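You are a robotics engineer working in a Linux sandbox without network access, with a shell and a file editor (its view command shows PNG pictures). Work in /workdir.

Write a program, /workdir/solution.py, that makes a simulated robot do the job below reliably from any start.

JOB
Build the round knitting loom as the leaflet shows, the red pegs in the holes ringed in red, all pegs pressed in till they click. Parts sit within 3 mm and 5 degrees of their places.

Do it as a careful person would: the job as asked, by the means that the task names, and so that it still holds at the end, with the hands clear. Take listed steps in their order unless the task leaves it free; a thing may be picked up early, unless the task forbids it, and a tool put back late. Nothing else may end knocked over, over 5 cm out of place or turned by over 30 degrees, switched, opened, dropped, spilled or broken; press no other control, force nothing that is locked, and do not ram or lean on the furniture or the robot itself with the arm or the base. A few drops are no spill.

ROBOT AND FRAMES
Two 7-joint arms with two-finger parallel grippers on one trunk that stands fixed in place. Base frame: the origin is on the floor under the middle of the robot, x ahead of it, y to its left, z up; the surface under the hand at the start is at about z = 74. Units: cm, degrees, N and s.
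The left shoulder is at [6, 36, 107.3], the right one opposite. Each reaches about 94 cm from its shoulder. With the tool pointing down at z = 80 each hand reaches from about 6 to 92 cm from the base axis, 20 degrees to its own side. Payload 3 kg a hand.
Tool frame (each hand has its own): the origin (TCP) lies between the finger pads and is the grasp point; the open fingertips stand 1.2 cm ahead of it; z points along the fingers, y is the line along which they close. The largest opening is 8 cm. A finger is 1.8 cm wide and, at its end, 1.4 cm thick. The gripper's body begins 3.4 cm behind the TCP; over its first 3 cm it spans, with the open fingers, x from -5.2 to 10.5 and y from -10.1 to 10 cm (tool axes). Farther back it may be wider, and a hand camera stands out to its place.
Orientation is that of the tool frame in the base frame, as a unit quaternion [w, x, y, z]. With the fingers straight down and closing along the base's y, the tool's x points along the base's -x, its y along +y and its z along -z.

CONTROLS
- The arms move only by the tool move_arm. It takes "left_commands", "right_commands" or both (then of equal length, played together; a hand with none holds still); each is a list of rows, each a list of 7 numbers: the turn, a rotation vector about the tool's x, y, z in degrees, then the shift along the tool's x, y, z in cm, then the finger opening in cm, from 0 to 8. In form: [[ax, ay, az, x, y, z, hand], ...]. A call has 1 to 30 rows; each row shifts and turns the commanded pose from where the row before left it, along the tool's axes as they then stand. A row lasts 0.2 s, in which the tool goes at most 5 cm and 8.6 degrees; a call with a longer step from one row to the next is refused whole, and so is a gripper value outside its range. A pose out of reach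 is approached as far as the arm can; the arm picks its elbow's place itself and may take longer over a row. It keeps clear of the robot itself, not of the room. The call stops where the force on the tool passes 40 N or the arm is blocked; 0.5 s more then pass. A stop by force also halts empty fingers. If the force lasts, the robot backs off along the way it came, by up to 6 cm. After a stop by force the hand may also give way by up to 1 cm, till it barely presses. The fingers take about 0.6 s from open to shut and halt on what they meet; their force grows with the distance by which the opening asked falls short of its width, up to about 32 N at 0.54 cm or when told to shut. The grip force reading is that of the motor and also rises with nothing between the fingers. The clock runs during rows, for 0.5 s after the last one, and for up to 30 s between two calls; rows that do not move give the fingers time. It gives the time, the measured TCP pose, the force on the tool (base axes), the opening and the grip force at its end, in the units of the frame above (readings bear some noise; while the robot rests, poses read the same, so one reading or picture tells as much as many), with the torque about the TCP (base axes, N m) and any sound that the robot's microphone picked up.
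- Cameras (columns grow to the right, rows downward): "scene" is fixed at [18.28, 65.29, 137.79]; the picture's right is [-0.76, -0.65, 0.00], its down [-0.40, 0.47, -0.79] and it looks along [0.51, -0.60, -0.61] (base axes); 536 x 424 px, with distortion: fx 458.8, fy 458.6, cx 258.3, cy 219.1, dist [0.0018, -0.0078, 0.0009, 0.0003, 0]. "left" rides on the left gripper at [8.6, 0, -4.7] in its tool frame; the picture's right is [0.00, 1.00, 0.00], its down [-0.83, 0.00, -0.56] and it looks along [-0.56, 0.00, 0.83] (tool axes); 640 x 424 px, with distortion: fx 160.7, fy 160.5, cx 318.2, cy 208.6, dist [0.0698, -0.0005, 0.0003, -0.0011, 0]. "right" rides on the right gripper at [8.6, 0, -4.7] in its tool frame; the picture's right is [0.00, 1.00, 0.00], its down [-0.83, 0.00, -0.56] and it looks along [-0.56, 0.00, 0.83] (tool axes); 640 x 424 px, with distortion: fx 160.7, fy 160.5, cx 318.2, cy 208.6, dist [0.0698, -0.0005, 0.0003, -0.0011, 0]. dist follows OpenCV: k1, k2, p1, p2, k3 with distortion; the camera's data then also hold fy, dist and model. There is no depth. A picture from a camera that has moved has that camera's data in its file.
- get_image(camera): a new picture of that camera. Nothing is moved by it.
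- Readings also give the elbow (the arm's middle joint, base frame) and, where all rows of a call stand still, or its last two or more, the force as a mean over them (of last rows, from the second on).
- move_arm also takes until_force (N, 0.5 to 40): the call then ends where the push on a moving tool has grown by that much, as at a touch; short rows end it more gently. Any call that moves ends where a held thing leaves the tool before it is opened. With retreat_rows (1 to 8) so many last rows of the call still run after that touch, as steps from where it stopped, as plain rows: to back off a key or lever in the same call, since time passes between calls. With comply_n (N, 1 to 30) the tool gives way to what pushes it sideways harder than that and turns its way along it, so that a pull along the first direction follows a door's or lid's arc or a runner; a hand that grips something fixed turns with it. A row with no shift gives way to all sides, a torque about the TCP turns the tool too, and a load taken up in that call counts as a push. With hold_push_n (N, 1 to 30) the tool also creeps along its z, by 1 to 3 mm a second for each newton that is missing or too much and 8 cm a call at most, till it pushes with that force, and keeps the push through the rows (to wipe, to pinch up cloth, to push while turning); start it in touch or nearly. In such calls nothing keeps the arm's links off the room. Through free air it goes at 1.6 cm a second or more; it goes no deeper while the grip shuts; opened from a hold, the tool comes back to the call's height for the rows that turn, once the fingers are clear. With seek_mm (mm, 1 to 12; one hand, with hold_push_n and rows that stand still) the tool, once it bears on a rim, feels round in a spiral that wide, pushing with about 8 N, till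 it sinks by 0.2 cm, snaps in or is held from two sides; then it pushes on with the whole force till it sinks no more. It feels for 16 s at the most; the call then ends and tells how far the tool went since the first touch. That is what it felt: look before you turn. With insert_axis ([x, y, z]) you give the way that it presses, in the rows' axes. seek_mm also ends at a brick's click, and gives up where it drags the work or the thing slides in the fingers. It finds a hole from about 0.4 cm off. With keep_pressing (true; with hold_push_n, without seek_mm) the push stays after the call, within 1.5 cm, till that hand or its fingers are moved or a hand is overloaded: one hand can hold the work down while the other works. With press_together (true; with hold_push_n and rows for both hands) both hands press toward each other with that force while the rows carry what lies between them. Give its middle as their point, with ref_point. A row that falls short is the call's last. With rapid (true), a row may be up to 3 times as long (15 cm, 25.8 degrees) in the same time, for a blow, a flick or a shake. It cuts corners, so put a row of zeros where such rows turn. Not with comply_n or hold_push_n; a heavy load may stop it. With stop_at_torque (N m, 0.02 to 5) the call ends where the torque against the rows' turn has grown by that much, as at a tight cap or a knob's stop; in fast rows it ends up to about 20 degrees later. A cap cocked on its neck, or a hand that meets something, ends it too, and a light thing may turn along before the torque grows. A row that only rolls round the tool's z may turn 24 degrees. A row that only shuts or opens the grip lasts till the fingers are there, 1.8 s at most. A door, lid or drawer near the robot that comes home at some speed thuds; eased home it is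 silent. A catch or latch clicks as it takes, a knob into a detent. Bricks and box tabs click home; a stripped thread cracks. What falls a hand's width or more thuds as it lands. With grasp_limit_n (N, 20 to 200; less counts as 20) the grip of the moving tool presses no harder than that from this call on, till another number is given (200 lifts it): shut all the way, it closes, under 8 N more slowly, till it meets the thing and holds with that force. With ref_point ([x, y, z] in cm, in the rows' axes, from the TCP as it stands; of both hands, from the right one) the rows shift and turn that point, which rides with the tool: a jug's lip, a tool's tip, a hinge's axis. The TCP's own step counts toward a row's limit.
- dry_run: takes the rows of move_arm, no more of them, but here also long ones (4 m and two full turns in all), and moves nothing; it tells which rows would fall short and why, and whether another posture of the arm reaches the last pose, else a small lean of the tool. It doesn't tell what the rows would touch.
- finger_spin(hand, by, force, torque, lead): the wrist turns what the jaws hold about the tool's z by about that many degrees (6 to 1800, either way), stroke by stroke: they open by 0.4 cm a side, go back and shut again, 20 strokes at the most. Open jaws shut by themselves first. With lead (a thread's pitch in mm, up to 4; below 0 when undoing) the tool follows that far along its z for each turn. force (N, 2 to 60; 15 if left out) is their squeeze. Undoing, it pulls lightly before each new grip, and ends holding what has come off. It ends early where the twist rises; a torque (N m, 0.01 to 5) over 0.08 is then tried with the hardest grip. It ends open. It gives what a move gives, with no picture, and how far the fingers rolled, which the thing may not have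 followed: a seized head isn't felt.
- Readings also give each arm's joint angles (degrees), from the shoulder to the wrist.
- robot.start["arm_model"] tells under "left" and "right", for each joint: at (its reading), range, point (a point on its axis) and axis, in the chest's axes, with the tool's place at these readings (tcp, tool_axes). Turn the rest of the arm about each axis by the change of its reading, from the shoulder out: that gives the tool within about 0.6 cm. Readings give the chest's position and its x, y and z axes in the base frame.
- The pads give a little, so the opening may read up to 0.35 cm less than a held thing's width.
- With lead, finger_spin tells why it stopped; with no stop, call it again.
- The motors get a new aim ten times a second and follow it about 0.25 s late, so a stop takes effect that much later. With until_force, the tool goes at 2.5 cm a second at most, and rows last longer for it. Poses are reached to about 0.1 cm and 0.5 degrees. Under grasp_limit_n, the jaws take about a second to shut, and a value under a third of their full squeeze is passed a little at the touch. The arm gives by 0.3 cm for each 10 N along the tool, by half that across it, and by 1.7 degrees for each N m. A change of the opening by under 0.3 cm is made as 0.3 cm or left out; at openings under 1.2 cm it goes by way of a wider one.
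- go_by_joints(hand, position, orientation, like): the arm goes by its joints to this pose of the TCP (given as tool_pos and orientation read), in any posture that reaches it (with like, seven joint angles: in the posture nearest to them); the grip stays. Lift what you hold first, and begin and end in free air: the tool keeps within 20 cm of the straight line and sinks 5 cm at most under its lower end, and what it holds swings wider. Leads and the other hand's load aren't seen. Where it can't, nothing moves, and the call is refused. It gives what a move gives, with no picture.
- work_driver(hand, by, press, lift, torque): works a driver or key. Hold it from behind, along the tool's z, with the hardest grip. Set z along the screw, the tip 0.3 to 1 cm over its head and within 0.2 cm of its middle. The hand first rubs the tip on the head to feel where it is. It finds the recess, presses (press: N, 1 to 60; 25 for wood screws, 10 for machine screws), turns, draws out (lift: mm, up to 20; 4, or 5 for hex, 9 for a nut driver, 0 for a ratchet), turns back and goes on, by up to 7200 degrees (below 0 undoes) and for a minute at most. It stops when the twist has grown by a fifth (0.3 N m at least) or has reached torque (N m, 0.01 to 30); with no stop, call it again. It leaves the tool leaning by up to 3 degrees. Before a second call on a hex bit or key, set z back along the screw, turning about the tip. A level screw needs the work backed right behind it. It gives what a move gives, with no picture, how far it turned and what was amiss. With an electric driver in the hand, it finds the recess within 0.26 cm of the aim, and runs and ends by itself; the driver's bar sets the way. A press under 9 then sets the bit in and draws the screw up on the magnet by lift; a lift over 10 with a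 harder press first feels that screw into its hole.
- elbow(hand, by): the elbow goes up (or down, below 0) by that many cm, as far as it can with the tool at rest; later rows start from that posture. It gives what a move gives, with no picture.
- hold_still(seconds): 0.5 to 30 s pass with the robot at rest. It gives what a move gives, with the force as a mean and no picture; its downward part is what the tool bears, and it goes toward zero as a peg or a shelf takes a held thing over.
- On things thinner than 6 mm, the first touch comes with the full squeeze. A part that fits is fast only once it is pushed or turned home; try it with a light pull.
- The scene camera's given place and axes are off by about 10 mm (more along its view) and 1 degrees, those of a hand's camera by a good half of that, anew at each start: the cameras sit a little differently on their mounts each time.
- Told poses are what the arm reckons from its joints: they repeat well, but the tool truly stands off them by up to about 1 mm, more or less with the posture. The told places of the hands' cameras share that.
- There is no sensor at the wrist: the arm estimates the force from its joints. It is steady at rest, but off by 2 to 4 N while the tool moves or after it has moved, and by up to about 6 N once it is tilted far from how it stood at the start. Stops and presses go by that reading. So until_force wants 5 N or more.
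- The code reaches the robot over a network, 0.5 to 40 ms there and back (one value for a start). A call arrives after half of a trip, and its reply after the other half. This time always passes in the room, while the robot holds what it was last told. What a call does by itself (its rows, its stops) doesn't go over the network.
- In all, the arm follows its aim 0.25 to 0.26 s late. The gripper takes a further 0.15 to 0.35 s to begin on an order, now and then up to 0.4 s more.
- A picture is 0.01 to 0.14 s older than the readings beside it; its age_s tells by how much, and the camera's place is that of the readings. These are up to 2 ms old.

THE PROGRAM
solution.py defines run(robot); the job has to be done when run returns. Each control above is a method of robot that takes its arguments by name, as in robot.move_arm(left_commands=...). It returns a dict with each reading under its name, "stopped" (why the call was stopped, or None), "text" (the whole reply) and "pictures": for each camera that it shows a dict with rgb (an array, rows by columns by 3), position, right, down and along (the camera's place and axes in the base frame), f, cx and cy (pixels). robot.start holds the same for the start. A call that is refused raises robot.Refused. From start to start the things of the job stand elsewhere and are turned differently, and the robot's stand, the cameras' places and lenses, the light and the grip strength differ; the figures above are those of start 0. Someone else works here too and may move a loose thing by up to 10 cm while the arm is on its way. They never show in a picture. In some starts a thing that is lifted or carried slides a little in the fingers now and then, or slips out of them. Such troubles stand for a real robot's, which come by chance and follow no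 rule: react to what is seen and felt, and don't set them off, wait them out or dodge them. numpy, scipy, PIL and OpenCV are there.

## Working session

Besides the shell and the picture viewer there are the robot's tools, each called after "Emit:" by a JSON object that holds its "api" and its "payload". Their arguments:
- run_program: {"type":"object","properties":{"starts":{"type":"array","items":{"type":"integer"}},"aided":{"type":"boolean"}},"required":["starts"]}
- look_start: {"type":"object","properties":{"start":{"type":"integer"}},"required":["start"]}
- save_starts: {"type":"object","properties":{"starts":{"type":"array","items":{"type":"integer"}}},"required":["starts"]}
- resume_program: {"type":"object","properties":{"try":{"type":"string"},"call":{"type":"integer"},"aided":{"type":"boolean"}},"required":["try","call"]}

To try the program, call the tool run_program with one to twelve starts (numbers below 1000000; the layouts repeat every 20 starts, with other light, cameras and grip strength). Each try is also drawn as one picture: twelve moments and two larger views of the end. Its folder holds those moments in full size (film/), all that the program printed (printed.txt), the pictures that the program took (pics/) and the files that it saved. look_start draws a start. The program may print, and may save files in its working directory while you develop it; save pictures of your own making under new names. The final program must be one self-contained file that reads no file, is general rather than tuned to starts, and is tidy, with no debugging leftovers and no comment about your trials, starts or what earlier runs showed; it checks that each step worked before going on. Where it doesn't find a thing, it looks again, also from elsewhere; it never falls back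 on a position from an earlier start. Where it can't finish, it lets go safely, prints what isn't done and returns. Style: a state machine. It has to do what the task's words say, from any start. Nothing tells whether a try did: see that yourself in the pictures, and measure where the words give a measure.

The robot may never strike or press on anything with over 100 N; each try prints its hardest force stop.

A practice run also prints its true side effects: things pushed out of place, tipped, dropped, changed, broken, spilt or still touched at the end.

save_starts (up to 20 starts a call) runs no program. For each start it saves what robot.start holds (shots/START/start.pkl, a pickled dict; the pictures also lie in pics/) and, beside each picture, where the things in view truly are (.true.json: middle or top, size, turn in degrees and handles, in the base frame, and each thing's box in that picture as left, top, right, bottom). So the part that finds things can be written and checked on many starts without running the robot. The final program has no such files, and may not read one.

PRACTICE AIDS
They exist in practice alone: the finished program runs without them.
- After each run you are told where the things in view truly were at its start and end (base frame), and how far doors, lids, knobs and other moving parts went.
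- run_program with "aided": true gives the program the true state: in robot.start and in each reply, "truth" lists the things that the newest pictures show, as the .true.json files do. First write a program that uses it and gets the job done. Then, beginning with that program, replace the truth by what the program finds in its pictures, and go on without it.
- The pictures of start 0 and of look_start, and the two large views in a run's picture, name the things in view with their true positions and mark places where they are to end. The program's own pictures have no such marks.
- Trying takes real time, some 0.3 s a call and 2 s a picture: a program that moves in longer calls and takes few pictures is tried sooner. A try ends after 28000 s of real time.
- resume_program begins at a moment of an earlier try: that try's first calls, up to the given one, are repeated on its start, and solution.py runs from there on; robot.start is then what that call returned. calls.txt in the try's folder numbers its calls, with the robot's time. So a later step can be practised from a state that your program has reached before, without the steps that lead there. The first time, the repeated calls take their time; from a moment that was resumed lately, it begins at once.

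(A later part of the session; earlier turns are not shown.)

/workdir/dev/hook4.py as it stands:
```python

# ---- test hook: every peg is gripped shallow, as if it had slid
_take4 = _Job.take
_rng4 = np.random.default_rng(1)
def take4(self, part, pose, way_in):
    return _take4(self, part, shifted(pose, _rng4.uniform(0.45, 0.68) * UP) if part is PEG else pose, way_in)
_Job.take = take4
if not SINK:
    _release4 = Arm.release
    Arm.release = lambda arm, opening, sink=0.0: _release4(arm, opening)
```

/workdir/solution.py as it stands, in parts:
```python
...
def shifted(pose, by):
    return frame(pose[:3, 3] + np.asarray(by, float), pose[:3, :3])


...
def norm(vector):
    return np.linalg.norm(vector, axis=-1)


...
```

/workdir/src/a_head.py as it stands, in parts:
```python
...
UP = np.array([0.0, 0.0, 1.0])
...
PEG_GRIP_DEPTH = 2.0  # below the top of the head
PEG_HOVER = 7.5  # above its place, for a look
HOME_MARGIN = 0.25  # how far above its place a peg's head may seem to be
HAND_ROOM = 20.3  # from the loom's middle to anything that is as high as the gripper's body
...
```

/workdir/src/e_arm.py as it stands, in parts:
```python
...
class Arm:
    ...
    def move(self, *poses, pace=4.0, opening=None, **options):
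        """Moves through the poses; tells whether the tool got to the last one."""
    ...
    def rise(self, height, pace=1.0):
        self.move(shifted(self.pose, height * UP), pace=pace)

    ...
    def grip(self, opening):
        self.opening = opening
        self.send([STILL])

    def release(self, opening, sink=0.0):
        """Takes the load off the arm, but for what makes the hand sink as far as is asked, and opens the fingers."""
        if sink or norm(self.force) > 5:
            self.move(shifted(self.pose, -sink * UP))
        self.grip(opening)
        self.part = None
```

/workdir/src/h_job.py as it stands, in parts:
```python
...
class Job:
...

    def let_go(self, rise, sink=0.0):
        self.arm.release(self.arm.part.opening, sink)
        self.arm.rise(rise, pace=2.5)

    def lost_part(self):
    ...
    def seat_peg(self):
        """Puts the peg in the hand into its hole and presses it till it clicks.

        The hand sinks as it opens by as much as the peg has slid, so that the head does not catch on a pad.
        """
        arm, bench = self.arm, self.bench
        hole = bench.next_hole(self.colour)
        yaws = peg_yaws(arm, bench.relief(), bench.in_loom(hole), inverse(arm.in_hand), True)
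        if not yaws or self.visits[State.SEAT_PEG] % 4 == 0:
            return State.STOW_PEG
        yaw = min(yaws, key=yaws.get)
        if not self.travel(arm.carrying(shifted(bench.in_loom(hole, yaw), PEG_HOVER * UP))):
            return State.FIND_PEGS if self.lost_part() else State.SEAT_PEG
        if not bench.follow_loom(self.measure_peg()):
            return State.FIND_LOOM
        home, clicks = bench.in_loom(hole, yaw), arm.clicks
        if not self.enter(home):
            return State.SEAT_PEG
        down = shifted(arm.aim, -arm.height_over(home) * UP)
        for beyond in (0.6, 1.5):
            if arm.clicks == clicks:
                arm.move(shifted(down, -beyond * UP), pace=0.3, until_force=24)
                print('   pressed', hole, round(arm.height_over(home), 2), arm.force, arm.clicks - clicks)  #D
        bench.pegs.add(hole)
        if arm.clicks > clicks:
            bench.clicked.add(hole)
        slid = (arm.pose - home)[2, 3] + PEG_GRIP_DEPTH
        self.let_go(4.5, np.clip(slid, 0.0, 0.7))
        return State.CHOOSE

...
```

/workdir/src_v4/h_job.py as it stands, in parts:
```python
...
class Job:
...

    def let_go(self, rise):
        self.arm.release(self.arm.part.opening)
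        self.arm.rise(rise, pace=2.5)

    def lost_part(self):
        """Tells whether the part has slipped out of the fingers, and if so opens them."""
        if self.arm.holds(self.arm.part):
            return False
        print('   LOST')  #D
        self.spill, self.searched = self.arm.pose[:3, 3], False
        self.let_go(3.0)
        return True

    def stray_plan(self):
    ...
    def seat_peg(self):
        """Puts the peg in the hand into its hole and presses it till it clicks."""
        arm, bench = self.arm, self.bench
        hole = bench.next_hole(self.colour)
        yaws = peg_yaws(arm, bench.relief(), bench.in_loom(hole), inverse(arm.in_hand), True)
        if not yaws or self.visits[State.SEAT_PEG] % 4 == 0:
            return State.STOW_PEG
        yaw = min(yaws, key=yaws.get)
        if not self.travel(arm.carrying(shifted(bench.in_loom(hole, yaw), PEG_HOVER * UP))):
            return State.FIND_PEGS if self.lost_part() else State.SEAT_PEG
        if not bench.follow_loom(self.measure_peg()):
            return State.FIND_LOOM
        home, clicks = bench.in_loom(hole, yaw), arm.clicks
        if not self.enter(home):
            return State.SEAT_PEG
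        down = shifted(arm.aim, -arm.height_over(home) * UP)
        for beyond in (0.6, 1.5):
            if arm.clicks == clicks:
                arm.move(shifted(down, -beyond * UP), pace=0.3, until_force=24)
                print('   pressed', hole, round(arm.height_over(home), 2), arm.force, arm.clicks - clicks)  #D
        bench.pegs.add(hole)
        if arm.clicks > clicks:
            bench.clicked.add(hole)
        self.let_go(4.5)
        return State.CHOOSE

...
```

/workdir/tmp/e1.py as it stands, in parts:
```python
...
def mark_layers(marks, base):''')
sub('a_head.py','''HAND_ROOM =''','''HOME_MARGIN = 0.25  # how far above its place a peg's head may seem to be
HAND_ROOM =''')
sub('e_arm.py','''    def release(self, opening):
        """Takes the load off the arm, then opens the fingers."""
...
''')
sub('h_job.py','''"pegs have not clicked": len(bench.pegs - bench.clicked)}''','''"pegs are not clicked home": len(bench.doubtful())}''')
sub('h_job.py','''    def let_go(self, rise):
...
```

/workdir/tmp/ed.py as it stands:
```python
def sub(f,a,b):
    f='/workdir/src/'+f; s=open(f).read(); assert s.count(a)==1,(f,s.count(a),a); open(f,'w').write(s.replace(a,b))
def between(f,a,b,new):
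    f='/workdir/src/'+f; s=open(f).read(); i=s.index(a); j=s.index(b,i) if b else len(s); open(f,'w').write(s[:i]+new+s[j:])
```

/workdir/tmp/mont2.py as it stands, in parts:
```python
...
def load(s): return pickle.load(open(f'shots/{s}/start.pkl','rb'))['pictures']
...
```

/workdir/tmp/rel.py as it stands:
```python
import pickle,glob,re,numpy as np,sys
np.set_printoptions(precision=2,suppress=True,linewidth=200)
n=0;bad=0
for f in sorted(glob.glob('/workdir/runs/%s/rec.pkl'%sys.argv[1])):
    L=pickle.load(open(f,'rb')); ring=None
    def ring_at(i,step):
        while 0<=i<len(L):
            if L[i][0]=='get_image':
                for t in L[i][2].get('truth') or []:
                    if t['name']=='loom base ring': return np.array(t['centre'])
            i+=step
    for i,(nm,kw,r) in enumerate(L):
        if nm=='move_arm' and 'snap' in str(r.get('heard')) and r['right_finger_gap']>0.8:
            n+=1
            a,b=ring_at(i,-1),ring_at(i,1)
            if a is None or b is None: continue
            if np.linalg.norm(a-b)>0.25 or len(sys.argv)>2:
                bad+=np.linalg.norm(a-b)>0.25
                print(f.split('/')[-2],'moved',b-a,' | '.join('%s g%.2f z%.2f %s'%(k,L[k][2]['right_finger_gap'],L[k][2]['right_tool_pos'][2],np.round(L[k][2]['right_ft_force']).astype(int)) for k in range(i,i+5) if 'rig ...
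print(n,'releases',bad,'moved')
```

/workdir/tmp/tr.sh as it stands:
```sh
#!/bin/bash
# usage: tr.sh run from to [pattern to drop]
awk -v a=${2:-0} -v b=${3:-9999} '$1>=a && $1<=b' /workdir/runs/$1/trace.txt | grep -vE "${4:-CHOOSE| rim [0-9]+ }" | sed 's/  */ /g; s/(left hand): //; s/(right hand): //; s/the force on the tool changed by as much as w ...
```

Emit:
{"api": "run_program", "payload": {"starts": [201,202,203,204], "aided": true}}

```text
start 201: the program ran to its end; ended at 554 s after 338 calls; force stops 0; side effects: none; picture: runs/029_start201/film.png
truly, at the start (base frame, cm): loom base ring middle [70.8, -6.3, 75.4], turned 178.0 degrees; quarter rim middle [55.5, 29.3, 76.0], turned -84.0 degrees; quarter rim middle [62.5, 30.0, 76.0], turned -84.0 degrees; quarter rim middle [69.4, 30.7, 76.0], turned -84.0 degrees; quarter rim middle [84.9, 34.6, 75.5], turned -18.0 degrees; loom peg middle [59.0, -24.0, 77.9], turned -86.0 degrees; loom peg middle [63.8, -23.7, 77.9], turned -86.0 degrees; loom peg middle [68.6, -23.4, 77.9], turned -86.0 degrees; loom peg middle [73.3, -23.1, 77.9], turned -86.0 degrees; loom peg middle [73.7, -27.9, 77.9], turned -86.0 degrees; loom peg middle [59.3, -28.8, 77.9], turned -86.0 degrees; loom peg middle [64.1, -28.5, 77.9], turned -86.0 degrees; loom peg middle [68.9, -28.2, 77.9], turned -86.0 degrees; loom peg middle [69.2, -33.0, 77.9], turned -86.0 degrees; loom peg middle [74.0, -32.7, 77.9], turned -86.0 degrees; loom peg middle [59.6, -33.6, 77.9], turned -86.0 degrees
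truly, at the end (base frame, cm): loom base ring middle [66.4, -0.8, 75.4], turned 177.0 degrees; quarter rim middle [73.9, -1.2, 76.5], turned -93.0 degrees; quarter rim middle [66.8, 6.8, 76.5], turned -3.0 degrees; quarter rim middle [66.0, -8.3, 76.5], turned 177.0 degrees; quarter rim middle [58.8, -0.3, 76.5], turned 87.0 degrees; loom peg middle [73.2, -5.9, 78.2], turned -77.0 degrees; loom peg middle [62.1, 6.5, 78.2], turned 33.0 degrees; loom peg middle [59.1, -5.1, 78.1], turned 54.0 degrees; loom peg middle [70.7, -8.1, 78.2], turned 141.0 degrees; loom peg middle [61.3, -7.6, 78.2], turned -67.0 degrees; loom peg middle [74.8, 0.4, 78.2], turned -74.0 degrees; loom peg middle [65.2, 7.6, 78.2], turned 153.0 degrees; loom peg middle [58.2, 1.4, 78.2], turned -7.0 degrees; loom peg middle [64.3, -9.0, 78.2], turned -15.0 degrees; loom peg middle [74.6, -2.9, 78.2], turned -66.0 degrees; loom peg middle [68.5, 7.5, 78.2], turned -28.0 degrees
 338 Done: the loom is built.

start 202: the program ran to its end; ended at 583 s after 363 calls; force stops 1, the hardest at 40 N; side effects: none; picture: runs/029_start202/film.png
truly, at the start (base frame, cm): loom base ring middle [61.5, -2.0, 75.4], turned -5.0 degrees; quarter rim middle [55.0, 26.5, 76.0], turned -90.0 degrees; quarter rim middle [62.0, 26.5, 76.0], turned -90.0 degrees; quarter rim middle [69.0, 26.5, 76.0], turned -90.0 degrees; quarter rim middle [81.0, 32.9, 75.9], turned -10.0 degrees; loom peg middle [58.8, -21.8, 77.9], turned -89.0 degrees; loom peg middle [63.6, -21.7, 77.9], turned -89.0 degrees; loom peg middle [68.4, -21.6, 77.9], turned -89.0 degrees; loom peg middle [73.2, -21.5, 77.9], turned -89.0 degrees; loom peg middle [73.3, -26.3, 77.9], turned -89.0 degrees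; loom peg middle [58.9, -26.6, 77.9], turned -89.0 degrees; loom peg middle [63.7, -26.5, 77.9], turned -89.0 degrees; loom peg middle [68.5, -26.4, 77.9], turned -89.0 degrees; loom peg middle [68.6, -31.2, 77.9], turned -89.0 degrees; loom peg middle [73.4, -31.1, 77.9], turned -89.0 degrees; loom peg middle [59.0, -31.4, 77.9], turned -89.0 degrees
truly, at the end (base frame, cm): loom base ring middle [61.8, -0.6, 75.4], turned -3.0 degrees; quarter rim middle [69.3, -1.0, 76.5], turned -93.0 degrees; quarter rim middle [62.2, 6.9, 76.5], turned -3.0 degrees; quarter rim middle [61.4, -8.1, 76.5], turned 177.0 degrees; quarter rim middle [54.3, -0.2, 76.5], turned 87.0 degrees; loom peg middle [68.6, -5.7, 78.2], turned -78.0 degrees; loom peg middle [57.5, 6.7, 78.2], turned -29.0 degrees; loom peg middle [54.5, -4.9, 78.2], turned 50.0 degrees; loom peg middle [66.1, -7.9, 78.1], turned 151.0 degrees; loom peg middle [56.7, -7.4, 78.2], turned -65.0 degrees; loom peg middle [69.1, 3.7, 78.2], turned -26.0 degrees; loom peg middle [60.6, 7.8, 78.2], turned -30.0 degrees; loom peg middle [53.4, -1.8, 78.2], turned -19.0 degrees; loom peg middle [55.0, 4.5, 78.2], turned -47.0 degrees; loom peg middle [63.0, -9.0, 78.2], turned -138.0 degrees; loom peg middle [70.2, 0.6, 78.2], turned -17.0 degrees
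 363 Done: the loom is built.

start 203: the program ran to its end; ended at 350 s after 214 calls; force stops 0; side effects: none; picture: runs/029_start203/film.png
truly, at the start (base frame, cm): loom base ring middle [77.9, 2.4, 75.4], turned -12.0 degrees; quarter rim middle [65.7, 33.4, 76.0], turned -96.0 degrees; quarter rim middle [72.7, 32.7, 76.0], turned -96.0 degrees; quarter rim middle [79.7, 32.0, 76.0], turned -96.0 degrees; quarter rim middle [87.8, 33.7, 76.0], turned -90.0 degrees; loom peg middle [70.3, -15.8, 77.9], turned -89.0 degrees; loom peg middle [75.1, -15.7, 77.9], turned -89.0 degrees; loom peg middle [79.9, -15.6, 77.9], turned -89.0 degrees; loom peg middle [84.7, -15.5, 77.9], turned -89.0 degrees; loom peg middle [84.8, -20.3, 77.9], turned -89.0 degrees; loom peg middle [70.4, -20.6, 77.9], turned -89.0 degrees; loom peg middle [75.2, -20.5, 77.9], turned -89.0 degrees; loom peg middle [80.0, -20.4, 77.9], turned -89.0 degrees; loom peg middle [80.1, -25.2, 77.9], turned -89.0 degrees; loom peg middle [84.9, -25.1, 77.9], turned -89.0 degrees; loom peg middle [70.5, -25.4, 77.9], turned -89.0 degrees
truly, at the end (base frame, cm): loom base ring middle [69.8, -20.2, 78.0], turned -22.0 degrees; quarter rim middle [76.4, -22.8, 80.8], turned -113.0 degrees; quarter rim middle [72.5, -13.1, 78.5], turned -22.0 degrees; quarter rim middle [66.7, -26.9, 79.4], turned 158.0 degrees; quarter rim middle [62.8, -17.3, 77.2], turned 67.0 degrees; loom peg middle [73.8, -26.7, 82.7], turned -94.0 degrees; loom peg middle [78.3, -20.8, 77.8], turned -130.0 degrees; loom peg middle [81.4, -18.3, 77.9], turned -97.0 degrees; loom peg middle [86.1, -18.0, 77.9], turned -79.0 degrees; loom peg middle [86.5, -22.8, 77.9], turned -96.0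 degrees; loom peg middle [73.6, -27.0, 77.8], turned 23.0 degrees; loom peg middle [78.2, -26.9, 77.8], turned -151.0 degrees; loom peg middle [81.8, -23.2, 77.9], turned -97.0 degrees; loom peg middle [82.1, -28.0, 77.9], turned -119.0 degrees; loom peg middle [86.9, -27.6, 77.9], turned -95.0 degrees; loom peg middle [73.5, -31.8, 77.8], turned 58.0 degrees
 214 Not done: 15 pegs are not in the loom.

start 204: the program ran to its end; ended at 563 s after 354 calls; force stops 0; side effects: none; picture: runs/029_start204/film.png
truly, at the start (base frame, cm): loom base ring middle [54.6, 13.0, 75.4], turned -9.0 degrees; quarter rim middle [52.7, 43.9, 76.0], turned 89.0 degrees; quarter rim middle [62.0, 41.5, 76.0], turned -90.0 degrees; quarter rim middle [69.0, 41.5, 76.0], turned -90.0 degrees; quarter rim middle [81.3, 49.5, 75.8], turned 35.0 degrees; loom peg middle [59.4, -9.2, 77.9], turned -82.0 degrees; loom peg middle [64.2, -8.5, 77.9], turned -82.0 degrees; loom peg middle [68.9, -7.9, 77.9], turned -82.0 degrees; loom peg middle [73.7, -7.2, 77.9], turned -82.0 degrees; loom peg middle [74.3, -12.0, 77.9], turned -82.0 degrees; loom peg middle [60.1, -13.9, 77.9], turned -82.0 degrees; loom peg middle [64.8, -13.3, 77.9], turned -82.0 degrees; loom peg middle [69.6, -12.6, 77.9], turned -82.0 degrees; loom peg middle [70.2, -17.4, 77.9], turned -82.0 degrees; loom peg middle [75.0, -16.8, 77.9], turned -82.0 degrees; loom peg middle [60.7, -18.7, 77.9], turned -82.0 degrees
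truly, at the end (base frame, cm): loom base ring middle [59.9, 6.8, 75.4], turned -33.0 degrees; quarter rim middle [66.2, 2.7, 76.5], turned -123.0 degrees; quarter rim middle [64.0, 13.1, 76.5], turned -33.0 degrees; quarter rim middle [55.7, 0.5, 76.5], turned 147.0 degrees; quarter rim middle [53.5, 11.0, 76.5], turned 57.0 degrees; loom peg middle [63.2, -1.0, 78.2], turned -98.0 degrees; loom peg middle [59.8, 15.3, 78.2], turned -112.0 degrees; loom peg middle [51.4, 6.8, 78.2], turned -22.0 degrees; loom peg middle [59.9, -1.7, 78.2], turned 150.0 degrees; loom peg middle [52.0, 3.5, 78.2], turned -78.0 degrees; loom peg middle [68.3, 6.9, 78.2], turned -152.0 degrees; loom peg middle [63.1, 14.7, 78.2], turned -43.0 degrees; loom peg middle [52.0, 10.0, 78.1], turned -32.0 degrees; loom peg middle [56.5, 14.6, 78.2], turned -67.0 degrees; loom peg middle [56.7, -1.1, 78.1], turned -133.0 degrees; loom peg middle [67.7, 3.6, 78.2], turned -101.0 degrees
 354 Done: the loom is built.
```

```bash
cd /workdir; python tmp/rel.py '029*' | cut -c1-200; python tmp/rel.py '029_start201' all | cut -c14-200 | head -16; grep -h -E "stopped|pressed head" runs/029*/trace.txt | cut -c1-160; grep -E "head [0-9]" runs/029*/trace.txt | awk '$NF>0.15'
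```

```text
029_start201 moved [ 0.3 -0.3  0. ] 114 g1.18 z79.91 [-4 -1 16] | 115 g1.18 z79.91 [-6 -2 14] | 116 g2.78 z79.91 [-2  1  2] | 117 g2.78 z84.35 [-3  1  1] | 118 g2.78 z86.71 [-2  2  2]
029_start201 moved [0.3 0.  0. ] 128 g1.19 z79.94 [-3  1 13] | 129 g1.19 z79.94 [-5 -1 12] | 130 g2.79 z79.94 [-2  1  0] | 131 g2.79 z84.48 [-1  1  1] | 132 g2.79 z86.69 [-2  1  1]
029_start201 moved [0.5 1.3 0. ] 212 g1.21 z79.88 [-4 -4 17] | 213 g1.20 z79.89 [-2 -2 10] | 214 g2.79 z79.90 [0 3 2] | 215 g2.81 z84.46 [-1  0  0] | 216 g2.81 z86.77 [-1  2  2]
029_start201 moved [-0.2 -0.2  0. ] 230 g1.20 z79.89 [-7 -2 17] | 231 g1.20 z79.89 [-6 -1 12] | 232 g2.81 z79.89 [-2  2  3] | 233 g2.81 z84.34 [-1  1  0] | 234 g2.81 z86.79 [-2  1  0]
029_start201 moved [ 0.3 -0.1  0. ] 244 g1.18 z79.90 [-5 -4 16] | 245 g1.18 z79.90 [-6 -4 13] | 246 g2.78 z79.89 [0 1 1] | 247 g2.78 z84.36 [-2  1  0] | 248 g2.78 z86.54 [-2  1  2]
029_start202 moved [-0.1  0.3  0. ] 189 g1.17 z79.91 [-7 -5 14] | 190 g1.17 z79.91 [-6 -5 11] | 191 g2.73 z79.92 [ 0 -4 -1] | 192 g2.78 z84.33 [-1 -1  1] | 193 g2.78 z86.69 [ 1 -1  0]
029_start202 moved [ 0.9 -0.1  0. ] 203 g1.22 z79.91 [-6 -4 12] | 204 g1.22 z79.91 [-4 -4  8] | 205 g2.78 z79.94 [-3  1 -2] | 206 g2.81 z84.43 [-1 -2 -2] | 207 g2.81 z86.70 [0 0 1]
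029_start202 moved [-0.3  0.   0. ] 235 g1.17 z79.91 [-7 -6 12] | 236 g1.17 z79.92 [-6 -5  9] | 237 g2.78 z79.92 [-1  0 -1] | 238 g2.78 z84.34 [-1 -2 -1] | 239 g2.78 z86.66 [ 0 -2  0]
029_start202 moved [-0.2 -0.2  0. ] 249 g1.20 z79.91 [-3 -6 13] | 250 g1.20 z79.91 [-5 -7 11] | 251 g2.78 z79.91 [-1  0  0] | 252 g2.78 z84.36 [0 1 0] | 253 g2.78 z86.69 [0 0 1]
029_start202 moved [-0.5  0.8  0. ] 263 g1.22 z79.92 [-6 -3 15] | 264 g1.22 z79.92 [-5 -4 12] | 265 g2.78 z79.91 [ 0 -4  1] | 266 g2.81 z84.44 [ 0 -1  1] | 267 g2.81 z86.69 [-1 -1  0]
029_start202 moved [ 0.1 -0.3  0. ] 281 g1.17 z79.94 [-6 -4 14] | 282 g1.17 z79.94 [-5 -3 11] | 283 g2.76 z79.93 [-3  3  1] | 284 g2.78 z84.41 [ 0 -1  0] | 285 g2.78 z86.73 [ 0 -1  0]
029_start202 moved [ 0.  -1.2  0. ] 337 g1.20 z79.89 [ 0 -3 15] | 338 g1.20 z79.89 [ 1 -3 12] | 339 g2.78 z79.89 [3 1 1] | 340 g2.81 z84.40 [ 1 -2  0] | 341 g2.81 z86.67 [-1  0  0]
029_start203 moved [  7.4 -23.5   4.8] 132 g1.21 z79.95 [-4 -4 14] | 133 g1.21 z79.95 [-4 -4 12] | 134 g2.77 z79.95 [ 3 -3  1] | 135 g2.81 z84.38 [ 1  0 -2] | 136 g2.84 z86.63 [ 0  2 -2]
029_start204 moved [-0.3  0.3  0. ] 105 g1.24 z79.96 [-5 -3 15] | 106 g1.24 z79.96 [-6 -2 13] | 107 g2.84 z79.95 [-3  1  0] | 108 g2.84 z84.42 [-2 -1  0] | 109 g2.84 z86.62 [-1  0  1]
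029_start204 moved [ 2.  -7.5  0. ] 162 g1.20 z79.94 [-4 -2 15] | 163 g1.20 z79.94 [-4 -4 14] | 164 g2.76 z79.93 [0 0 2] | 165 g2.84 z84.32 [-3  0 -5] | 166 g2.80 z86.70 [-1  0  2]
029_start204 moved [ 1.7 -0.3  0. ] 180 g1.24 z79.92 [-4 -1 15] | 181 g1.24 z79.92 [-6 -2 12] | 182 g2.80 z79.92 [0 0 1] | 183 g2.84 z84.48 [-3  0 -1] | 184 g2.84 z86.75 [-1  0  1]
029_start204 moved [0.7 0.1 0. ] 198 g1.24 z79.94 [-7  0 14] | 199 g1.24 z79.94 [-6  0 12] | 200 g2.76 z79.93 [-5 -1  2] | 201 g2.84 z84.36 [-1 -2  0] | 202 g2.84 z86.69 [-2  0 -1]
029_start204 moved [1.1 1.  0. ] 216 g1.20 z79.92 [-3 -4 15] | 217 g1.20 z79.92 [-3 -4 13] | 218 g2.80 z79.92 [ 1 -1  2] | 219 g2.80 z84.49 [-2  0  0] | 220 g2.80 z86.70 [-2  1  1]
49 releases 18 moved
moved [ 0.3 -0.3  0. ] 114 g1.18 z79.91 [-4 -1 16] | 115 g1.18 z79.91 [-6 -2 14] | 116 g2.78 z79.91 [-2  1  2] | 117 g2.78 z84.35 [-3  1  1] | 118 g2.78 z86.71 [-2  2  2]
moved [0.3 0.  0. ] 128 g1.19 z79.94 [-3  1 13] | 129 g1.19 z79.94 [-5 -1 12] | 130 g2.79 z79.94 [-2  1  0] | 131 g2.79 z84.48 [-1  1  1] | 132 g2.79 z86.69 [-2  1  1]
moved [0. 0. 0.] 142 g1.22 z79.84 [-5 -3 17] | 143 g1.22 z79.84 [-4 -2 13] | 144 g2.82 z79.85 [-1  2  2] | 145 g2.82 z84.35 [-1  1  0] | 146 g2.82 z86.72 [-2  1  1]
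moved [ 0.1 -0.1  0. ] 156 g1.19 z79.91 [-3 -1 17] | 157 g1.19 z79.91 [-4 -2 14] | 158 g2.78 z79.92 [-1  1  3] | 159 g2.78 z84.41 [-2  1  0] | 160 g2.78 z86.77 [0 2 1]
moved [0. 0. 0.] 170 g1.18 z79.91 [-7 -2 18] | 171 g1.18 z79.91 [-5  0 13] | 172 g2.78 z79.91 [0 2 3] | 173 g2.78 z84.41 [-2  1  0] | 174 g2.78 z86.75 [-1  2  1]
moved [0. 0. 0.] 184 g1.22 z79.86 [-9 -2 17] | 185 g1.22 z79.86 [-7  0 12] | 186 g2.82 z79.85 [-2  2  3] | 187 g2.82 z84.38 [-2  1  1] | 188 g2.82 z86.71 [0 2 0]
moved [-0.2  0.   0. ] 198 g1.21 z79.91 [-10  -5  18] | 199 g1.21 z79.91 [-7 -2 13] | 200 g2.81 z79.91 [-2  0  2] | 201 g2.81 z84.40 [1 1 0] | 202 g2.81 z86.58 [-1  2  2]
moved [0.5 1.3 0. ] 212 g1.21 z79.88 [-4 -4 17] | 213 g1.20 z79.89 [-2 -2 10] | 214 g2.79 z79.90 [0 3 2] | 215 g2.81 z84.46 [-1  0  0] | 216 g2.81 z86.77 [-1  2  2]
moved [-0.2 -0.2  0. ] 230 g1.20 z79.89 [-7 -2 17] | 231 g1.20 z79.89 [-6 -1 12] | 232 g2.81 z79.89 [-2  2  3] | 233 g2.81 z84.34 [-1  1  0] | 234 g2.81 z86.79 [-2  1  0]
moved [ 0.3 -0.1  0. ] 244 g1.18 z79.90 [-5 -4 16] | 245 g1.18 z79.90 [-6 -4 13] | 246 g2.78 z79.89 [0 1 1] | 247 g2.78 z84.36 [-2  1  0] | 248 g2.78 z86.54 [-2  1  2]
moved [0.2 0.  0. ] 258 g1.18 z79.92 [-4 -5 18] | 259 g1.18 z79.92 [-4 -2 14] | 260 g2.78 z79.92 [-1  0  2] | 261 g2.78 z84.43 [-2  2  1] | 262 g2.78 z86.70 [-1  1  2]
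moved [0. 0. 0.] 272 g1.20 z79.92 [-8 -3 19] | 273 g1.20 z79.92 [-8 -3 16] | 274 g2.81 z79.93 [-1  1  2] | 275 g2.81 z84.39 [-1  2  1] | 276 g2.81 z86.52 [-2  2  1]
moved [0. 0. 0.] 286 g1.21 z79.87 [-4  0 20] | 287 g1.21 z79.87 [-4  0 13] | 288 g2.81 z79.86 [-2  1  3] | 289 g2.81 z84.41 [-2  1  0] | 290 g2.81 z86.61 [-1  2  1]
moved [0. 0. 0.] 300 g1.21 z79.90 [-4 -2 20] | 301 g1.21 z79.90 [-6 -1 16] | 302 g2.81 z79.90 [0 1 2] | 303 g2.81 z84.41 [-2  0  0] | 304 g2.81 z86.77 [-1  2  2]
moved [0. 0. 0.] 314 g1.21 z79.90 [-4  0 16] | 315 g1.21 z79.90 [-3 -1 16] | 316 g2.81 z79.89 [0 1 2] | 317 g2.81 z84.32 [-1  1  0] | 318 g2.81 z86.59 [-1  1  1]
moved [0. 0. 0.] 328 g1.22 z79.85 [-8 -3 19] | 329 g1.22 z79.85 [-5 -2 13] | 330 g2.82 z79.86 [-2  2  4] | 331 g2.82 z84.35 [0 0 1] | 332 g2.82 z89.94 [-2  1  0]
  80    stopped left row 6 (left hand): the force on the tool changed by as much as w [58.13 24.22 77.07] [-0.2  0.9  0.6] 3.85
 131    stopped right row 7 (right hand): the force on the tool changed by as much as  [68.28 -5.19 82.19] [-2.4 -1.1 -0.4] 1.2
 132    stopped right row 3 (right hand): it sank and bears again, or is held from two [68.2  -5.19 80.67] [ 0.6 -1.6  2.7] 1.2
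 297    stopped right row 1 (right hand): the force on the tool passed its limit at 40 [53.32 -0.84 79.88] [-0.4 -0.4  0.4] 2.81
  89    stopped left row 6 (left hand): the force on the tool changed by as much as w [67.17 26.04 76.93] [ 2.5 -1.2  0.3] 3.83
 348    pressed head 5 0.02 [-3.7 -4.3 17.4] 0
```

```bash
cd /workdir; cat > tmp/e2.py <<'E'
from ed import *
between('e_arm.py','    def release(self',None,'''    def unload(self):
        if norm(self.force) > 5:
            self.move(self.pose)

    def release(self, opening):
        """Takes the load off the arm, then opens the fingers."""
        self.unload()
        self.grip(opening)
        self.part = None

''')
sub('h_job.py','''    def let_go(self, rise, sink=0.0):
        self.arm.release(self.arm.part.opening, sink)
        self.arm.rise(rise, pace=2.5)
''','''    def let_go(self, rise):
        self.arm.release(self.arm.part.opening)
        self.arm.rise(rise, pace=2.5)

    def free_head(self, home):
        """Takes the pads down from the head of a peg that has slid, since the head would catch on them."""
        arm = self.arm
        slid = (arm.pose - home)[2, 3] + PEG_GRIP_DEPTH
        if slid > 0.2:
            arm.unload()
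            arm.grip(LOOSE_OPENING)
            arm.move(shifted(arm.pose, -min(slid, 0.7) * UP), pace=0.4, until_force=15)
''')
sub('h_job.py','''clicks.

        The hand sinks as it opens by as much as the peg has slid, so that the head does not catch on a pad.
        """
''','''clicks."""
''')
sub('h_job.py','''        slid = (arm.pose - home)[2, 3] + PEG_GRIP_DEPTH
        self.let_go(4.5, np.clip(slid, 0.0, 0.7))
''','''        self.free_head(home)
        self.let_go(4.5)
''')
sub('a_head.py','''HOME_MARGIN =''','''LOOSE_OPENING = 1.8  # at which the pads slide along a peg
HOME_MARGIN =''')
E
(cd tmp; python e2.py); diff src/e_arm.py src_v4/e_arm.py; (cat src/*.py dev/rec.py; echo "SINK = True"; cat dev/hook4.py) > solution.py; python -m py_compile solution.py; sed -i 's/range(i,i+5)/range(i,i+6)/' tmp/rel.py; python - <<'E'
import pickle,numpy as np
L=pickle.load(open('/workdir/runs/029_start202/rec.pkl','rb'))
for i in range(293,300):
    n,kw,r=L[i]
    if n=='move_arm': print(i,np.round(np.sum(kw['right_commands'],0),2)[3:6],kw['right_commands'][-1][6],r['right_tool_pos'],r['right_ft_force'],r['right_finger_gap'],r.get('heard'),r['stopped'])
E
grep -E "head 5 |head 9 " runs/029*/trace.txt | head -12
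```

```text
133,136d132
<     def unload(self):
<         if norm(self.force) > 5:
<             self.move(self.pose)
< 
139c135,136
<         self.unload()
---
>         if norm(self.force) > 5:
>             self.move(self.pose)
141a139
> 
293 [ 0.31 -0.56  4.42] 0.0 [53.24, -0.88, 83.02] [0.1, -0.7, 0.4] 1.2 None None
294 [-0.01 -0.03  2.11] 0.0 [53.27, -0.85, 80.96] [-0.4, -1.3, 1.5] 1.2 None None
295 [ 0.01 -0.    1.65] 0.0 [53.32, -0.81, 79.92] [-5.9, -5.0, 16.5] 1.2 snap None
296 [-0.08  0.02 -0.13] 0.0 [53.32, -0.8, 79.92] [-5.5, -4.6, 15.0] 1.2 None None
297 [0. 0. 0.] 2.8 [53.32, -0.84, 79.88] [-0.4, -0.4, 0.4] 2.81 None stopped in row 1 (right hand): the force on the tool passed its limit at 40 N (the readings are from after the stop); the commanded pose is now the measured one
298 [-0.03 -0.01 -4.5 ] 2.8 [53.36, -0.89, 84.41] [-0.2, -0.5, -0.2] 2.81 None None
299 [ -1.94 -25.43  -2.28] 2.8 [68.35, -21.62, 86.69] [-0.8, -1.0, 0.4] 2.81 None None
runs/029_start201/trace.txt: 333    head 5 5.4 0.01
runs/029_start201/trace.txt: 333    head 9 4.1 -0.07
runs/029_start202/trace.txt: 360    head 5 6.4 -0.06
runs/029_start202/trace.txt: 360    head 9 5.8 0.02
runs/029_start204/trace.txt: 337    head 9 6.3 0.04
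runs/029_start204/trace.txt: 348    pressed head 5 0.02 [-3.7 -4.3 17.4] 0
runs/029_start204/trace.txt: 351    head 9 6.3 0.06
```

Emit:
{"api": "run_program", "payload": {"starts": [201,202,203,204], "aided": true}}

```text
start 201: the program ran to its end; ended at 594 s after 381 calls; force stops 0; side effects: none; picture: runs/030_start201/film.png
truly, at the start (base frame, cm): loom base ring middle [70.8, -6.3, 75.4], turned 178.0 degrees; quarter rim middle [55.5, 29.3, 76.0], turned -84.0 degrees; quarter rim middle [62.5, 30.0, 76.0], turned -84.0 degrees; quarter rim middle [69.4, 30.7, 76.0], turned -84.0 degrees; quarter rim middle [84.9, 34.6, 75.5], turned -18.0 degrees; loom peg middle [59.0, -24.0, 77.9], turned -86.0 degrees; loom peg middle [63.8, -23.7, 77.9], turned -86.0 degrees; loom peg middle [68.6, -23.4, 77.9], turned -86.0 degrees; loom peg middle [73.3, -23.1, 77.9], turned -86.0 degrees; loom peg middle [73.7, -27.9, 77.9], turned -86.0 degrees; loom peg middle [59.3, -28.8, 77.9], turned -86.0 degrees; loom peg middle [64.1, -28.5, 77.9], turned -86.0 degrees; loom peg middle [68.9, -28.2, 77.9], turned -86.0 degrees; loom peg middle [69.2, -33.0, 77.9], turned -86.0 degrees; loom peg middle [74.0, -32.7, 77.9], turned -86.0 degrees; loom peg middle [59.6, -33.6, 77.9], turned -86.0 degrees
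truly, at the end (base frame, cm): loom base ring middle [66.2, -0.7, 75.4], turned -180.0 degrees; quarter rim middle [73.8, -0.7, 76.5], turned -90.0 degrees; quarter rim middle [66.2, 6.8, 76.5], turned 0.0 degrees; quarter rim middle [66.2, -8.3, 76.5], turned -180.0 degrees; quarter rim middle [58.7, -0.7, 76.5], turned 90.0 degrees; loom peg middle [73.3, -5.4, 78.2], turned -74.0 degrees; loom peg middle [61.5, 6.3, 78.2], turned -37.0 degrees; loom peg middle [59.1, -5.4, 78.1], turned 54.0 degrees; loom peg middle [70.9, -7.8, 78.2], turned 152.0 degrees; loom peg middle [61.5, -7.8, 78.2], turned -64.0 degrees; loom peg middle [74.5, 0.9, 78.2], turned -67.0 degrees; loom peg middle [64.5, 7.6, 78.2], turned -17.0 degrees; loom peg middle [57.9, 0.9, 78.2], turned -106.0 degrees; loom peg middle [64.6, -9.1, 78.2], turned -104.0 degrees; loom peg middle [74.5, -2.4, 78.2], turned -66.0 degrees; loom peg middle [70.9, 6.3, 78.2], turned -49.0 degrees
 381 Done: the loom is built.

start 202: the program ran to its end; ended at 675 s after 316 calls; force stops 0; side effects: none; picture: runs/030_start202/film.png
truly, at the start (base frame, cm): loom base ring middle [61.5, -2.0, 75.4], turned -5.0 degrees; quarter rim middle [55.0, 26.5, 76.0], turned -90.0 degrees; quarter rim middle [62.0, 26.5, 76.0], turned -90.0 degrees; quarter rim middle [69.0, 26.5, 76.0], turned -90.0 degrees; quarter rim middle [81.0, 32.9, 75.9], turned -10.0 degrees; loom peg middle [58.8, -21.8, 77.9], turned -89.0 degrees; loom peg middle [63.6, -21.7, 77.9], turned -89.0 degrees; loom peg middle [68.4, -21.6, 77.9], turned -89.0 degrees; loom peg middle [73.2, -21.5, 77.9], turned -89.0 degrees; loom peg middle [73.3, -26.3, 77.9], turned -89.0 degrees; loom peg middle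 [58.9, -26.6, 77.9], turned -89.0 degrees; loom peg middle [63.7, -26.5, 77.9], turned -89.0 degrees; loom peg middle [68.5, -26.4, 77.9], turned -89.0 degrees; loom peg middle [68.6, -31.2, 77.9], turned -89.0 degrees; loom peg middle [73.4, -31.1, 77.9], turned -89.0 degrees; loom peg middle [59.0, -31.4, 77.9], turned -89.0 degrees
truly, at the end (base frame, cm): loom base ring middle [57.8, -41.6, 77.3], turned -10.0 degrees; quarter rim middle [65.0, -42.7, 79.3], turned -101.0 degrees; quarter rim middle [59.0, -34.1, 77.4], turned -10.0 degrees; quarter rim middle [56.3, -48.8, 79.2], turned 170.0 degrees; quarter rim middle [50.3, -40.1, 77.4], turned 79.0 degrees; loom peg middle [63.5, -47.0, 81.4], turned -86.0 degrees; loom peg middle [66.8, -51.9, 77.8], turned -98.0 degrees; loom peg middle [71.8, -49.0, 77.8], turned 26.0 degrees; loom peg middle [72.1, -43.6, 77.9], turned -53.0 degrees; loom peg middle [74.8, -47.6, 77.9], turned -44.0 degrees; loom peg middle [63.1, -56.0, 77.9], turned -59.0 degrees; loom peg middle [67.0, -53.2, 77.9], turned -21.0 degrees; loom peg middle [70.9, -50.3, 77.9], turned -52.0 degrees; loom peg middle [60.1, 1.4, 74.7], turned 57.0 degrees; loom peg middle [66.0, -59.8, 77.9], turned -62.0 degrees; loom peg middle [69.8, -56.9, 77.9], turned -70.0 degrees
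 316 Not done: 14 pegs are not in the loom.

start 203: the program ran to its end; ended at 626 s after 400 calls; force stops 0; side effects: none; picture: runs/030_start203/film.png
truly, at the start (base frame, cm): loom base ring middle [77.9, 2.4, 75.4], turned -12.0 degrees; quarter rim middle [65.7, 33.4, 76.0], turned -96.0 degrees; quarter rim middle [72.7, 32.7, 76.0], turned -96.0 degrees; quarter rim middle [79.7, 32.0, 76.0], turned -96.0 degrees; quarter rim middle [87.8, 33.7, 76.0], turned -90.0 degrees; loom peg middle [70.3, -15.8, 77.9], turned -89.0 degrees; loom peg middle [75.1, -15.7, 77.9], turned -89.0 degrees; loom peg middle [79.9, -15.6, 77.9], turned -89.0 degrees; loom peg middle [84.7, -15.5, 77.9], turned -89.0 degrees; loom peg middle [84.8, -20.3, 77.9], turned -89.0 degrees; loom peg middle [70.4, -20.6, 77.9], turned -89.0 degrees; loom peg middle [75.2, -20.5, 77.9], turned -89.0 degrees; loom peg middle [80.0, -20.4, 77.9], turned -89.0 degrees; loom peg middle [80.1, -25.2, 77.9], turned -89.0 degrees; loom peg middle [84.9, -25.1, 77.9], turned -89.0 degrees; loom peg middle [70.5, -25.4, 77.9], turned -89.0 degrees
truly, at the end (base frame, cm): loom base ring middle [63.9, 0.7, 75.4], turned -14.0 degrees; quarter rim middle [71.2, -1.1, 76.5], turned -104.0 degrees; quarter rim middle [65.7, 8.0, 76.5], turned -14.0 degrees; quarter rim middle [62.1, -6.6, 76.5], turned 166.0 degrees; quarter rim middle [56.5, 2.5, 76.5], turned 76.0 degrees; loom peg middle [69.6, -5.6, 78.2], turned -81.0 degrees; loom peg middle [61.0, 8.7, 78.1], turned -42.0 degrees; loom peg middle [55.9, -2.2, 78.2], turned -131.0 degrees; loom peg middle [66.8, -7.3, 78.2], turned 70.0 degrees; loom peg middle [57.6, -5.0, 78.2], turned 170.0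 degrees; loom peg middle [71.9, 3.6, 78.2], turned -46.0 degrees; loom peg middle [64.3, 9.2, 78.1], turned -31.0 degrees; loom peg middle [55.4, 1.1, 78.2], turned -43.0 degrees; loom peg middle [58.1, 7.0, 78.2], turned -65.0 degrees; loom peg middle [63.5, -7.8, 78.2], turned -89.0 degrees; loom peg middle [72.4, 0.3, 78.2], turned -72.0 degrees
 400 Done: the loom is built.

start 204: the program ran to its end; ended at 438 s after 271 calls; force stops 0; side effects: none; picture: runs/030_start204/film.png
truly, at the start (base frame, cm): loom base ring middle [54.6, 13.0, 75.4], turned -9.0 degrees; quarter rim middle [52.7, 43.9, 76.0], turned 89.0 degrees; quarter rim middle [62.0, 41.5, 76.0], turned -90.0 degrees; quarter rim middle [69.0, 41.5, 76.0], turned -90.0 degrees; quarter rim middle [81.3, 49.5, 75.8], turned 35.0 degrees; loom peg middle [59.4, -9.2, 77.9], turned -82.0 degrees; loom peg middle [64.2, -8.5, 77.9], turned -82.0 degrees; loom peg middle [68.9, -7.9, 77.9], turned -82.0 degrees; loom peg middle [73.7, -7.2, 77.9], turned -82.0 degrees; loom peg middle [74.3, -12.0, 77.9], turned -82.0 degrees; loom peg middle [60.1, -13.9, 77.9], turned -82.0 degrees; loom peg middle [64.8, -13.3, 77.9], turned -82.0 degrees; loom peg middle [69.6, -12.6, 77.9], turned -82.0 degrees; loom peg middle [70.2, -17.4, 77.9], turned -82.0 degrees; loom peg middle [75.0, -16.8, 77.9], turned -82.0 degrees; loom peg middle [60.7, -18.7, 77.9], turned -82.0 degrees
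truly, at the end (base frame, cm): loom base ring middle [57.3, 4.2, 76.8], turned -36.0 degrees; quarter rim middle [63.3, 0.0, 78.5], turned -127.0 degrees; quarter rim middle [61.8, 10.4, 77.1], turned -36.0 degrees; quarter rim middle [52.8, -1.6, 78.6], turned 144.0 degrees; quarter rim middle [51.2, 8.8, 77.2], turned 53.0 degrees; loom peg middle [60.1, -3.3, 80.6], turned -101.0 degrees; loom peg middle [64.2, -8.5, 77.9], turned -82.0 degrees; loom peg middle [68.9, -7.9, 77.9], turned -82.0 degrees; loom peg middle [73.7, -7.2, 77.9], turned -82.0 degrees; loom peg middle [49.2, 1.7, 79.8], turned -79.0 degrees; loom peg middle [60.1, -13.9, 77.9], turned -82.0 degrees; loom peg middle [64.8, -13.3, 77.9], turned -82.0 degrees; loom peg middle [69.6, -12.6, 77.9], turned -82.0 degrees; loom peg middle [54.4, 12.5, 78.4], turned -71.0 degrees; loom peg middle [75.0, -16.8, 77.9], turned -82.0 degrees; loom peg middle [74.4, -12.0, 77.9], turned -121.0 degrees
 271 Not done: 11 pegs are not in the loom.
```

```bash
cd /workdir; python tmp/rel.py '030*' | cut -c5-220; python tmp/rel.py '030_start203' all | cut -c14-220 | head -5; tmp/tr.sh 030_start204 150 215 | head -50
```

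```text
start201 moved [0.1 0.7 0. ] 128 g1.20 z79.91 [-3 -1 13] | 129 g1.20 z79.92 [-1  0  5] | 130 g1.79 z79.90 [0 0 4] | 131 g1.81 z79.90 [-1 -1 10] | 132 g1.79 z79.90 [ 0 -1  5] | 133 g2.76 z79.90 [ 0 -1  2]
start201 moved [1.  0.8 0. ] 194 g1.21 z79.89 [-7 -1 15] | 195 g1.21 z79.89 [-1  2  3] | 196 g1.79 z79.89 [-1  2  3] | 197 g1.80 z79.88 [-2  2 10] | 198 g1.80 z79.88 [-2  2  3] | 199 g2.78 z79.89 [0 2 2]
start201 moved [-0.1 -0.3  0. ] 215 g1.20 z79.91 [-8 -1 14] | 216 g1.20 z79.91 [-2  1  3] | 217 g1.79 z79.91 [-1  2  2] | 218 g1.81 z79.93 [-4  1  9] | 219 g1.81 z79.93 [-4  0  3] | 220 g2.82 z79.94 [-1  2  1]
start201 moved [ 0.  -1.1  0. ] 347 g1.21 z79.88 [-7 -2 19] | 348 g1.21 z79.88 [-1  2  4] | 349 g1.83 z79.90 [-4  1  3] | 350 g1.83 z79.89 [-3  2 11] | 351 g1.81 z79.89 [-2  2  3] | 352 g2.79 z79.89 [-1  3  2]
start201 moved [0.  0.4 0. ] 368 g1.18 z79.93 [-3  0 16] | 369 g1.18 z79.93 [0 1 4] | 370 g1.75 z79.91 [-1 -1  3] | 371 g1.75 z79.91 [-3 -1 12] | 372 g1.76 z79.92 [-1  0  3] | 373 g2.72 z79.91 [ 0 -1  3]
start202 moved [0.9 0.9 0. ] 162 g1.22 z79.92 [-8 -9 15] | 163 g1.22 z79.92 [-3 -5  2] | 164 g1.79 z79.92 [-3 -2  0] | 165 g1.77 z79.90 [-5 -3  8] | 166 g1.79 z79.91 [-3 -2  3] | 167 g2.76 z79.89 [-3 -1  1]
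start203 moved [ 1.1 -0.7  0. ] 132 g1.21 z79.97 [-3 -2 13] | 133 g1.21 z79.97 [0 0 2] | 134 g1.78 z79.96 [ 1 -1  1] | 135 g1.82 z79.93 [-3 -1 11] | 136 g1.80 z79.94 [-1 -1  4] | 137 g2.75 z79.97 [ 2 -2  1]
start203 moved [-0.9  0.8  0. ] 168 g1.21 z79.96 [-3 -6 16] | 169 g1.21 z79.96 [ 3 -1  1] | 170 g1.82 z79.96 [ 1 -2  1] | 171 g1.80 z79.96 [ 1 -3 10] | 172 g1.78 z79.97 [ 2 -3  1] | 173 g2.77 z79.97 [ 2 -4  1]
start203 moved [-1.5 -0.2  0. ] 334 g1.21 z79.92 [ 0 -6 16] | 335 g1.21 z79.93 [ 2 -2  2] | 336 g1.80 z79.94 [ 0 -1  1] | 337 g1.78 z79.93 [ 0 -3 10] | 338 g1.80 z79.94 [ 0 -2  1] | 339 g2.75 z79.95 [-1 -3  2]
start203 moved [ 0.2 -0.5  0. ] 387 g1.21 z79.97 [-3 -4 15] | 388 g1.21 z79.97 [ 0 -1  2] | 389 g1.76 z79.95 [ 0 -2  2] | 390 g1.75 z79.93 [-4 -4 12] | 391 g1.76 z79.95 [-1 -2  2] | 392 g2.74 z79.95 [ 0 -3  2]
start204 moved [ 2.2 -9.   1.6] 186 g1.20 z79.93 [-7 -5 12] | 187 g1.20 z79.93 [-2 -1  1] | 188 g1.84 z79.94 [-5 -1  0] | 189 g1.88 z79.93 [-6 -3  8] | 190 g1.88 z79.94 [-5 -1  1] | 191 g2.72 z79.93 [-1 -2  0]
eleases 11 moved
moved [ 1.1 -0.7  0. ] 132 g1.21 z79.97 [-3 -2 13] | 133 g1.21 z79.97 [0 0 2] | 134 g1.78 z79.96 [ 1 -1  1] | 135 g1.82 z79.93 [-3 -1 11] | 136 g1.80 z79.94 [-1 -1  4] | 137 g2.75 z79.97 [ 2 -2  1]
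moved [0. 0. 0.] 154 g1.22 z79.57 [-4 -3 13] | 155 g1.22 z79.57 [1 0 2] | 156 g2.83 z79.56 [1 0 0] | 157 g2.83 z84.08 [ 2 -1  0] | 158 g2.83 z86.66 [0 0 1]
moved [-0.9  0.8  0. ] 168 g1.21 z79.96 [-3 -6 16] | 169 g1.21 z79.96 [ 3 -1  1] | 170 g1.82 z79.96 [ 1 -2  1] | 171 g1.80 z79.96 [ 1 -3 10] | 172 g1.78 z79.97 [ 2 -3  1] | 173 g2.77 z79.97 [ 2 -4  1]
moved [-0.1  0.1  0. ] 189 g1.22 z79.96 [ 1 -4 14] | 190 g1.22 z79.96 [ 2 -1  2] | 191 g1.82 z79.97 [2 0 2] | 192 g1.84 z79.96 [ 0  0 10] | 193 g1.82 z79.97 [1 0 2] | 194 g2.83 z79.97 [2 0 1]
moved [0. 0. 0.] 206 g1.22 z79.90 [-5 -4 13] | 207 g1.22 z79.90 [ 0 -1  2] | 208 g1.82 z79.90 [ 0 -1  2] | 209 g1.82 z79.44 [0 0 1] | 210 g2.83 z79.44 [0 0 1] | 211 g2.83 z83.99 [1 0 1]
 150 held peg 0.74 head [0. 0.01 0.01] tip [0. 0.01 0.01]
 150 follow 19 / 20 [54.69 12.94 75.62] -7.7
 152 entered 1.14 [-0.2 -1.7 4.4]
 153 pressed 8 -0.01 [-4.7 -3.8 16.8] 1
 158 PICK_PEG
 158 plan peg red 14 0 50
 160 follow 10 / 13 [ 67.49 -15.46 77.03] 8.0
 163 gripped 1.4 [-2.7 0.6 0.7] [0.05 0.04 0.06]
 164 SEAT_PEG
 166 held peg 0.67 head [-0. -0. -0.01] tip [ 0.01 -0.01 -0.01]
 166 follow 18 / 18 [54.62 12.89 75.7 ] -7.7
 168 entered 1.09 [-3.1 0.4 5. ]
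 169 pressed 12 -0.19 [-5.8 -0.8 12.4] 1
 174 PICK_PEG
 174 plan peg white 0 0 50
 176 follow 9 / 11 [ 67.37 -15.42 77.12] 7.9
 179 gripped 1.24 [-0.7 -0.6 1.6] [-0.02 0.02 0.01]
 180 SEAT_PEG
 182 held peg 0.41 head [ 0. -0.03 0.04] tip [ 0.01 -0.06 0.04]
 182 follow 18 / 20 [54.78 12.83 75.73] -7.1
 184 stopped right row 8 the force on the tool changed by as much as [62.87 10.18 82.18] [-0.3 -0.6 1.1] 1.24
 184 entered 2.29 [-0.3 -0.6 1.1]
 185 stopped right row 3 it sank and bears again, or is held from two [62.76 10.19 80.73] [-2.2 -0.4 1.3] 1.2
 185 sought 0.84 [-2.2 -0.4 1.3] [-0.06 0.05]
 186 pressed 1 0.04 [-7. -4.9 12.1] 1
 192 PICK_PEG
 192 plan peg white 1 0 60
 194 follow 10 / 14 [ 67.41 -15.41 77.09] 8.0
 197 gripped 1.2 [-1.4 -2. 1.5] [-0.01 0.01 -0.01]
 198 SEAT_PEG
 200 held peg 0.48 head [0. 0.01 0.03] tip [-0.01 0.02 0.03]
 200 follow 0 / 22 [54.78 12.83 75.7 ] -7.1
 200 FIND_LOOM
 202 find loom 0.51 57.4427906830409 4.429692368463401 -125.60829888784895
 202 follow 9 / 23 [57.24 4.37 76.28] -126.2
 204 find loom 0.27 46.522790683040895 14.269692368463401 24.391701112151047
 206 find loom 0.6 57.302790683040904 4.389692368463402 -35.60829888784895
 206 follow 8 / 21 [57.17 4.39 76.09] -36.5
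 208 find loom 0.5 57.6827906830409 4.429692368463401 -35.60829888784895
 208 follow 8 / 21 [57.59 4.43 75.73] -35.4
 208 FIND_LOOM
 210 find loom 0.53 57.302790683040904 4.429692368463401 -125.60829888784895
 210 follow 10 / 23 [57.25 4.34 76.32] -126.1
 212 find loom 0.24 52.4027906830409 11.3296923684634 -97.10829888784895
 214 find loom 0.62 57.302790683040904 4.529692368463402 -35.60829888784895
 214 follow 10 / 22 [57.13 4.34 76.17] -36.9
```

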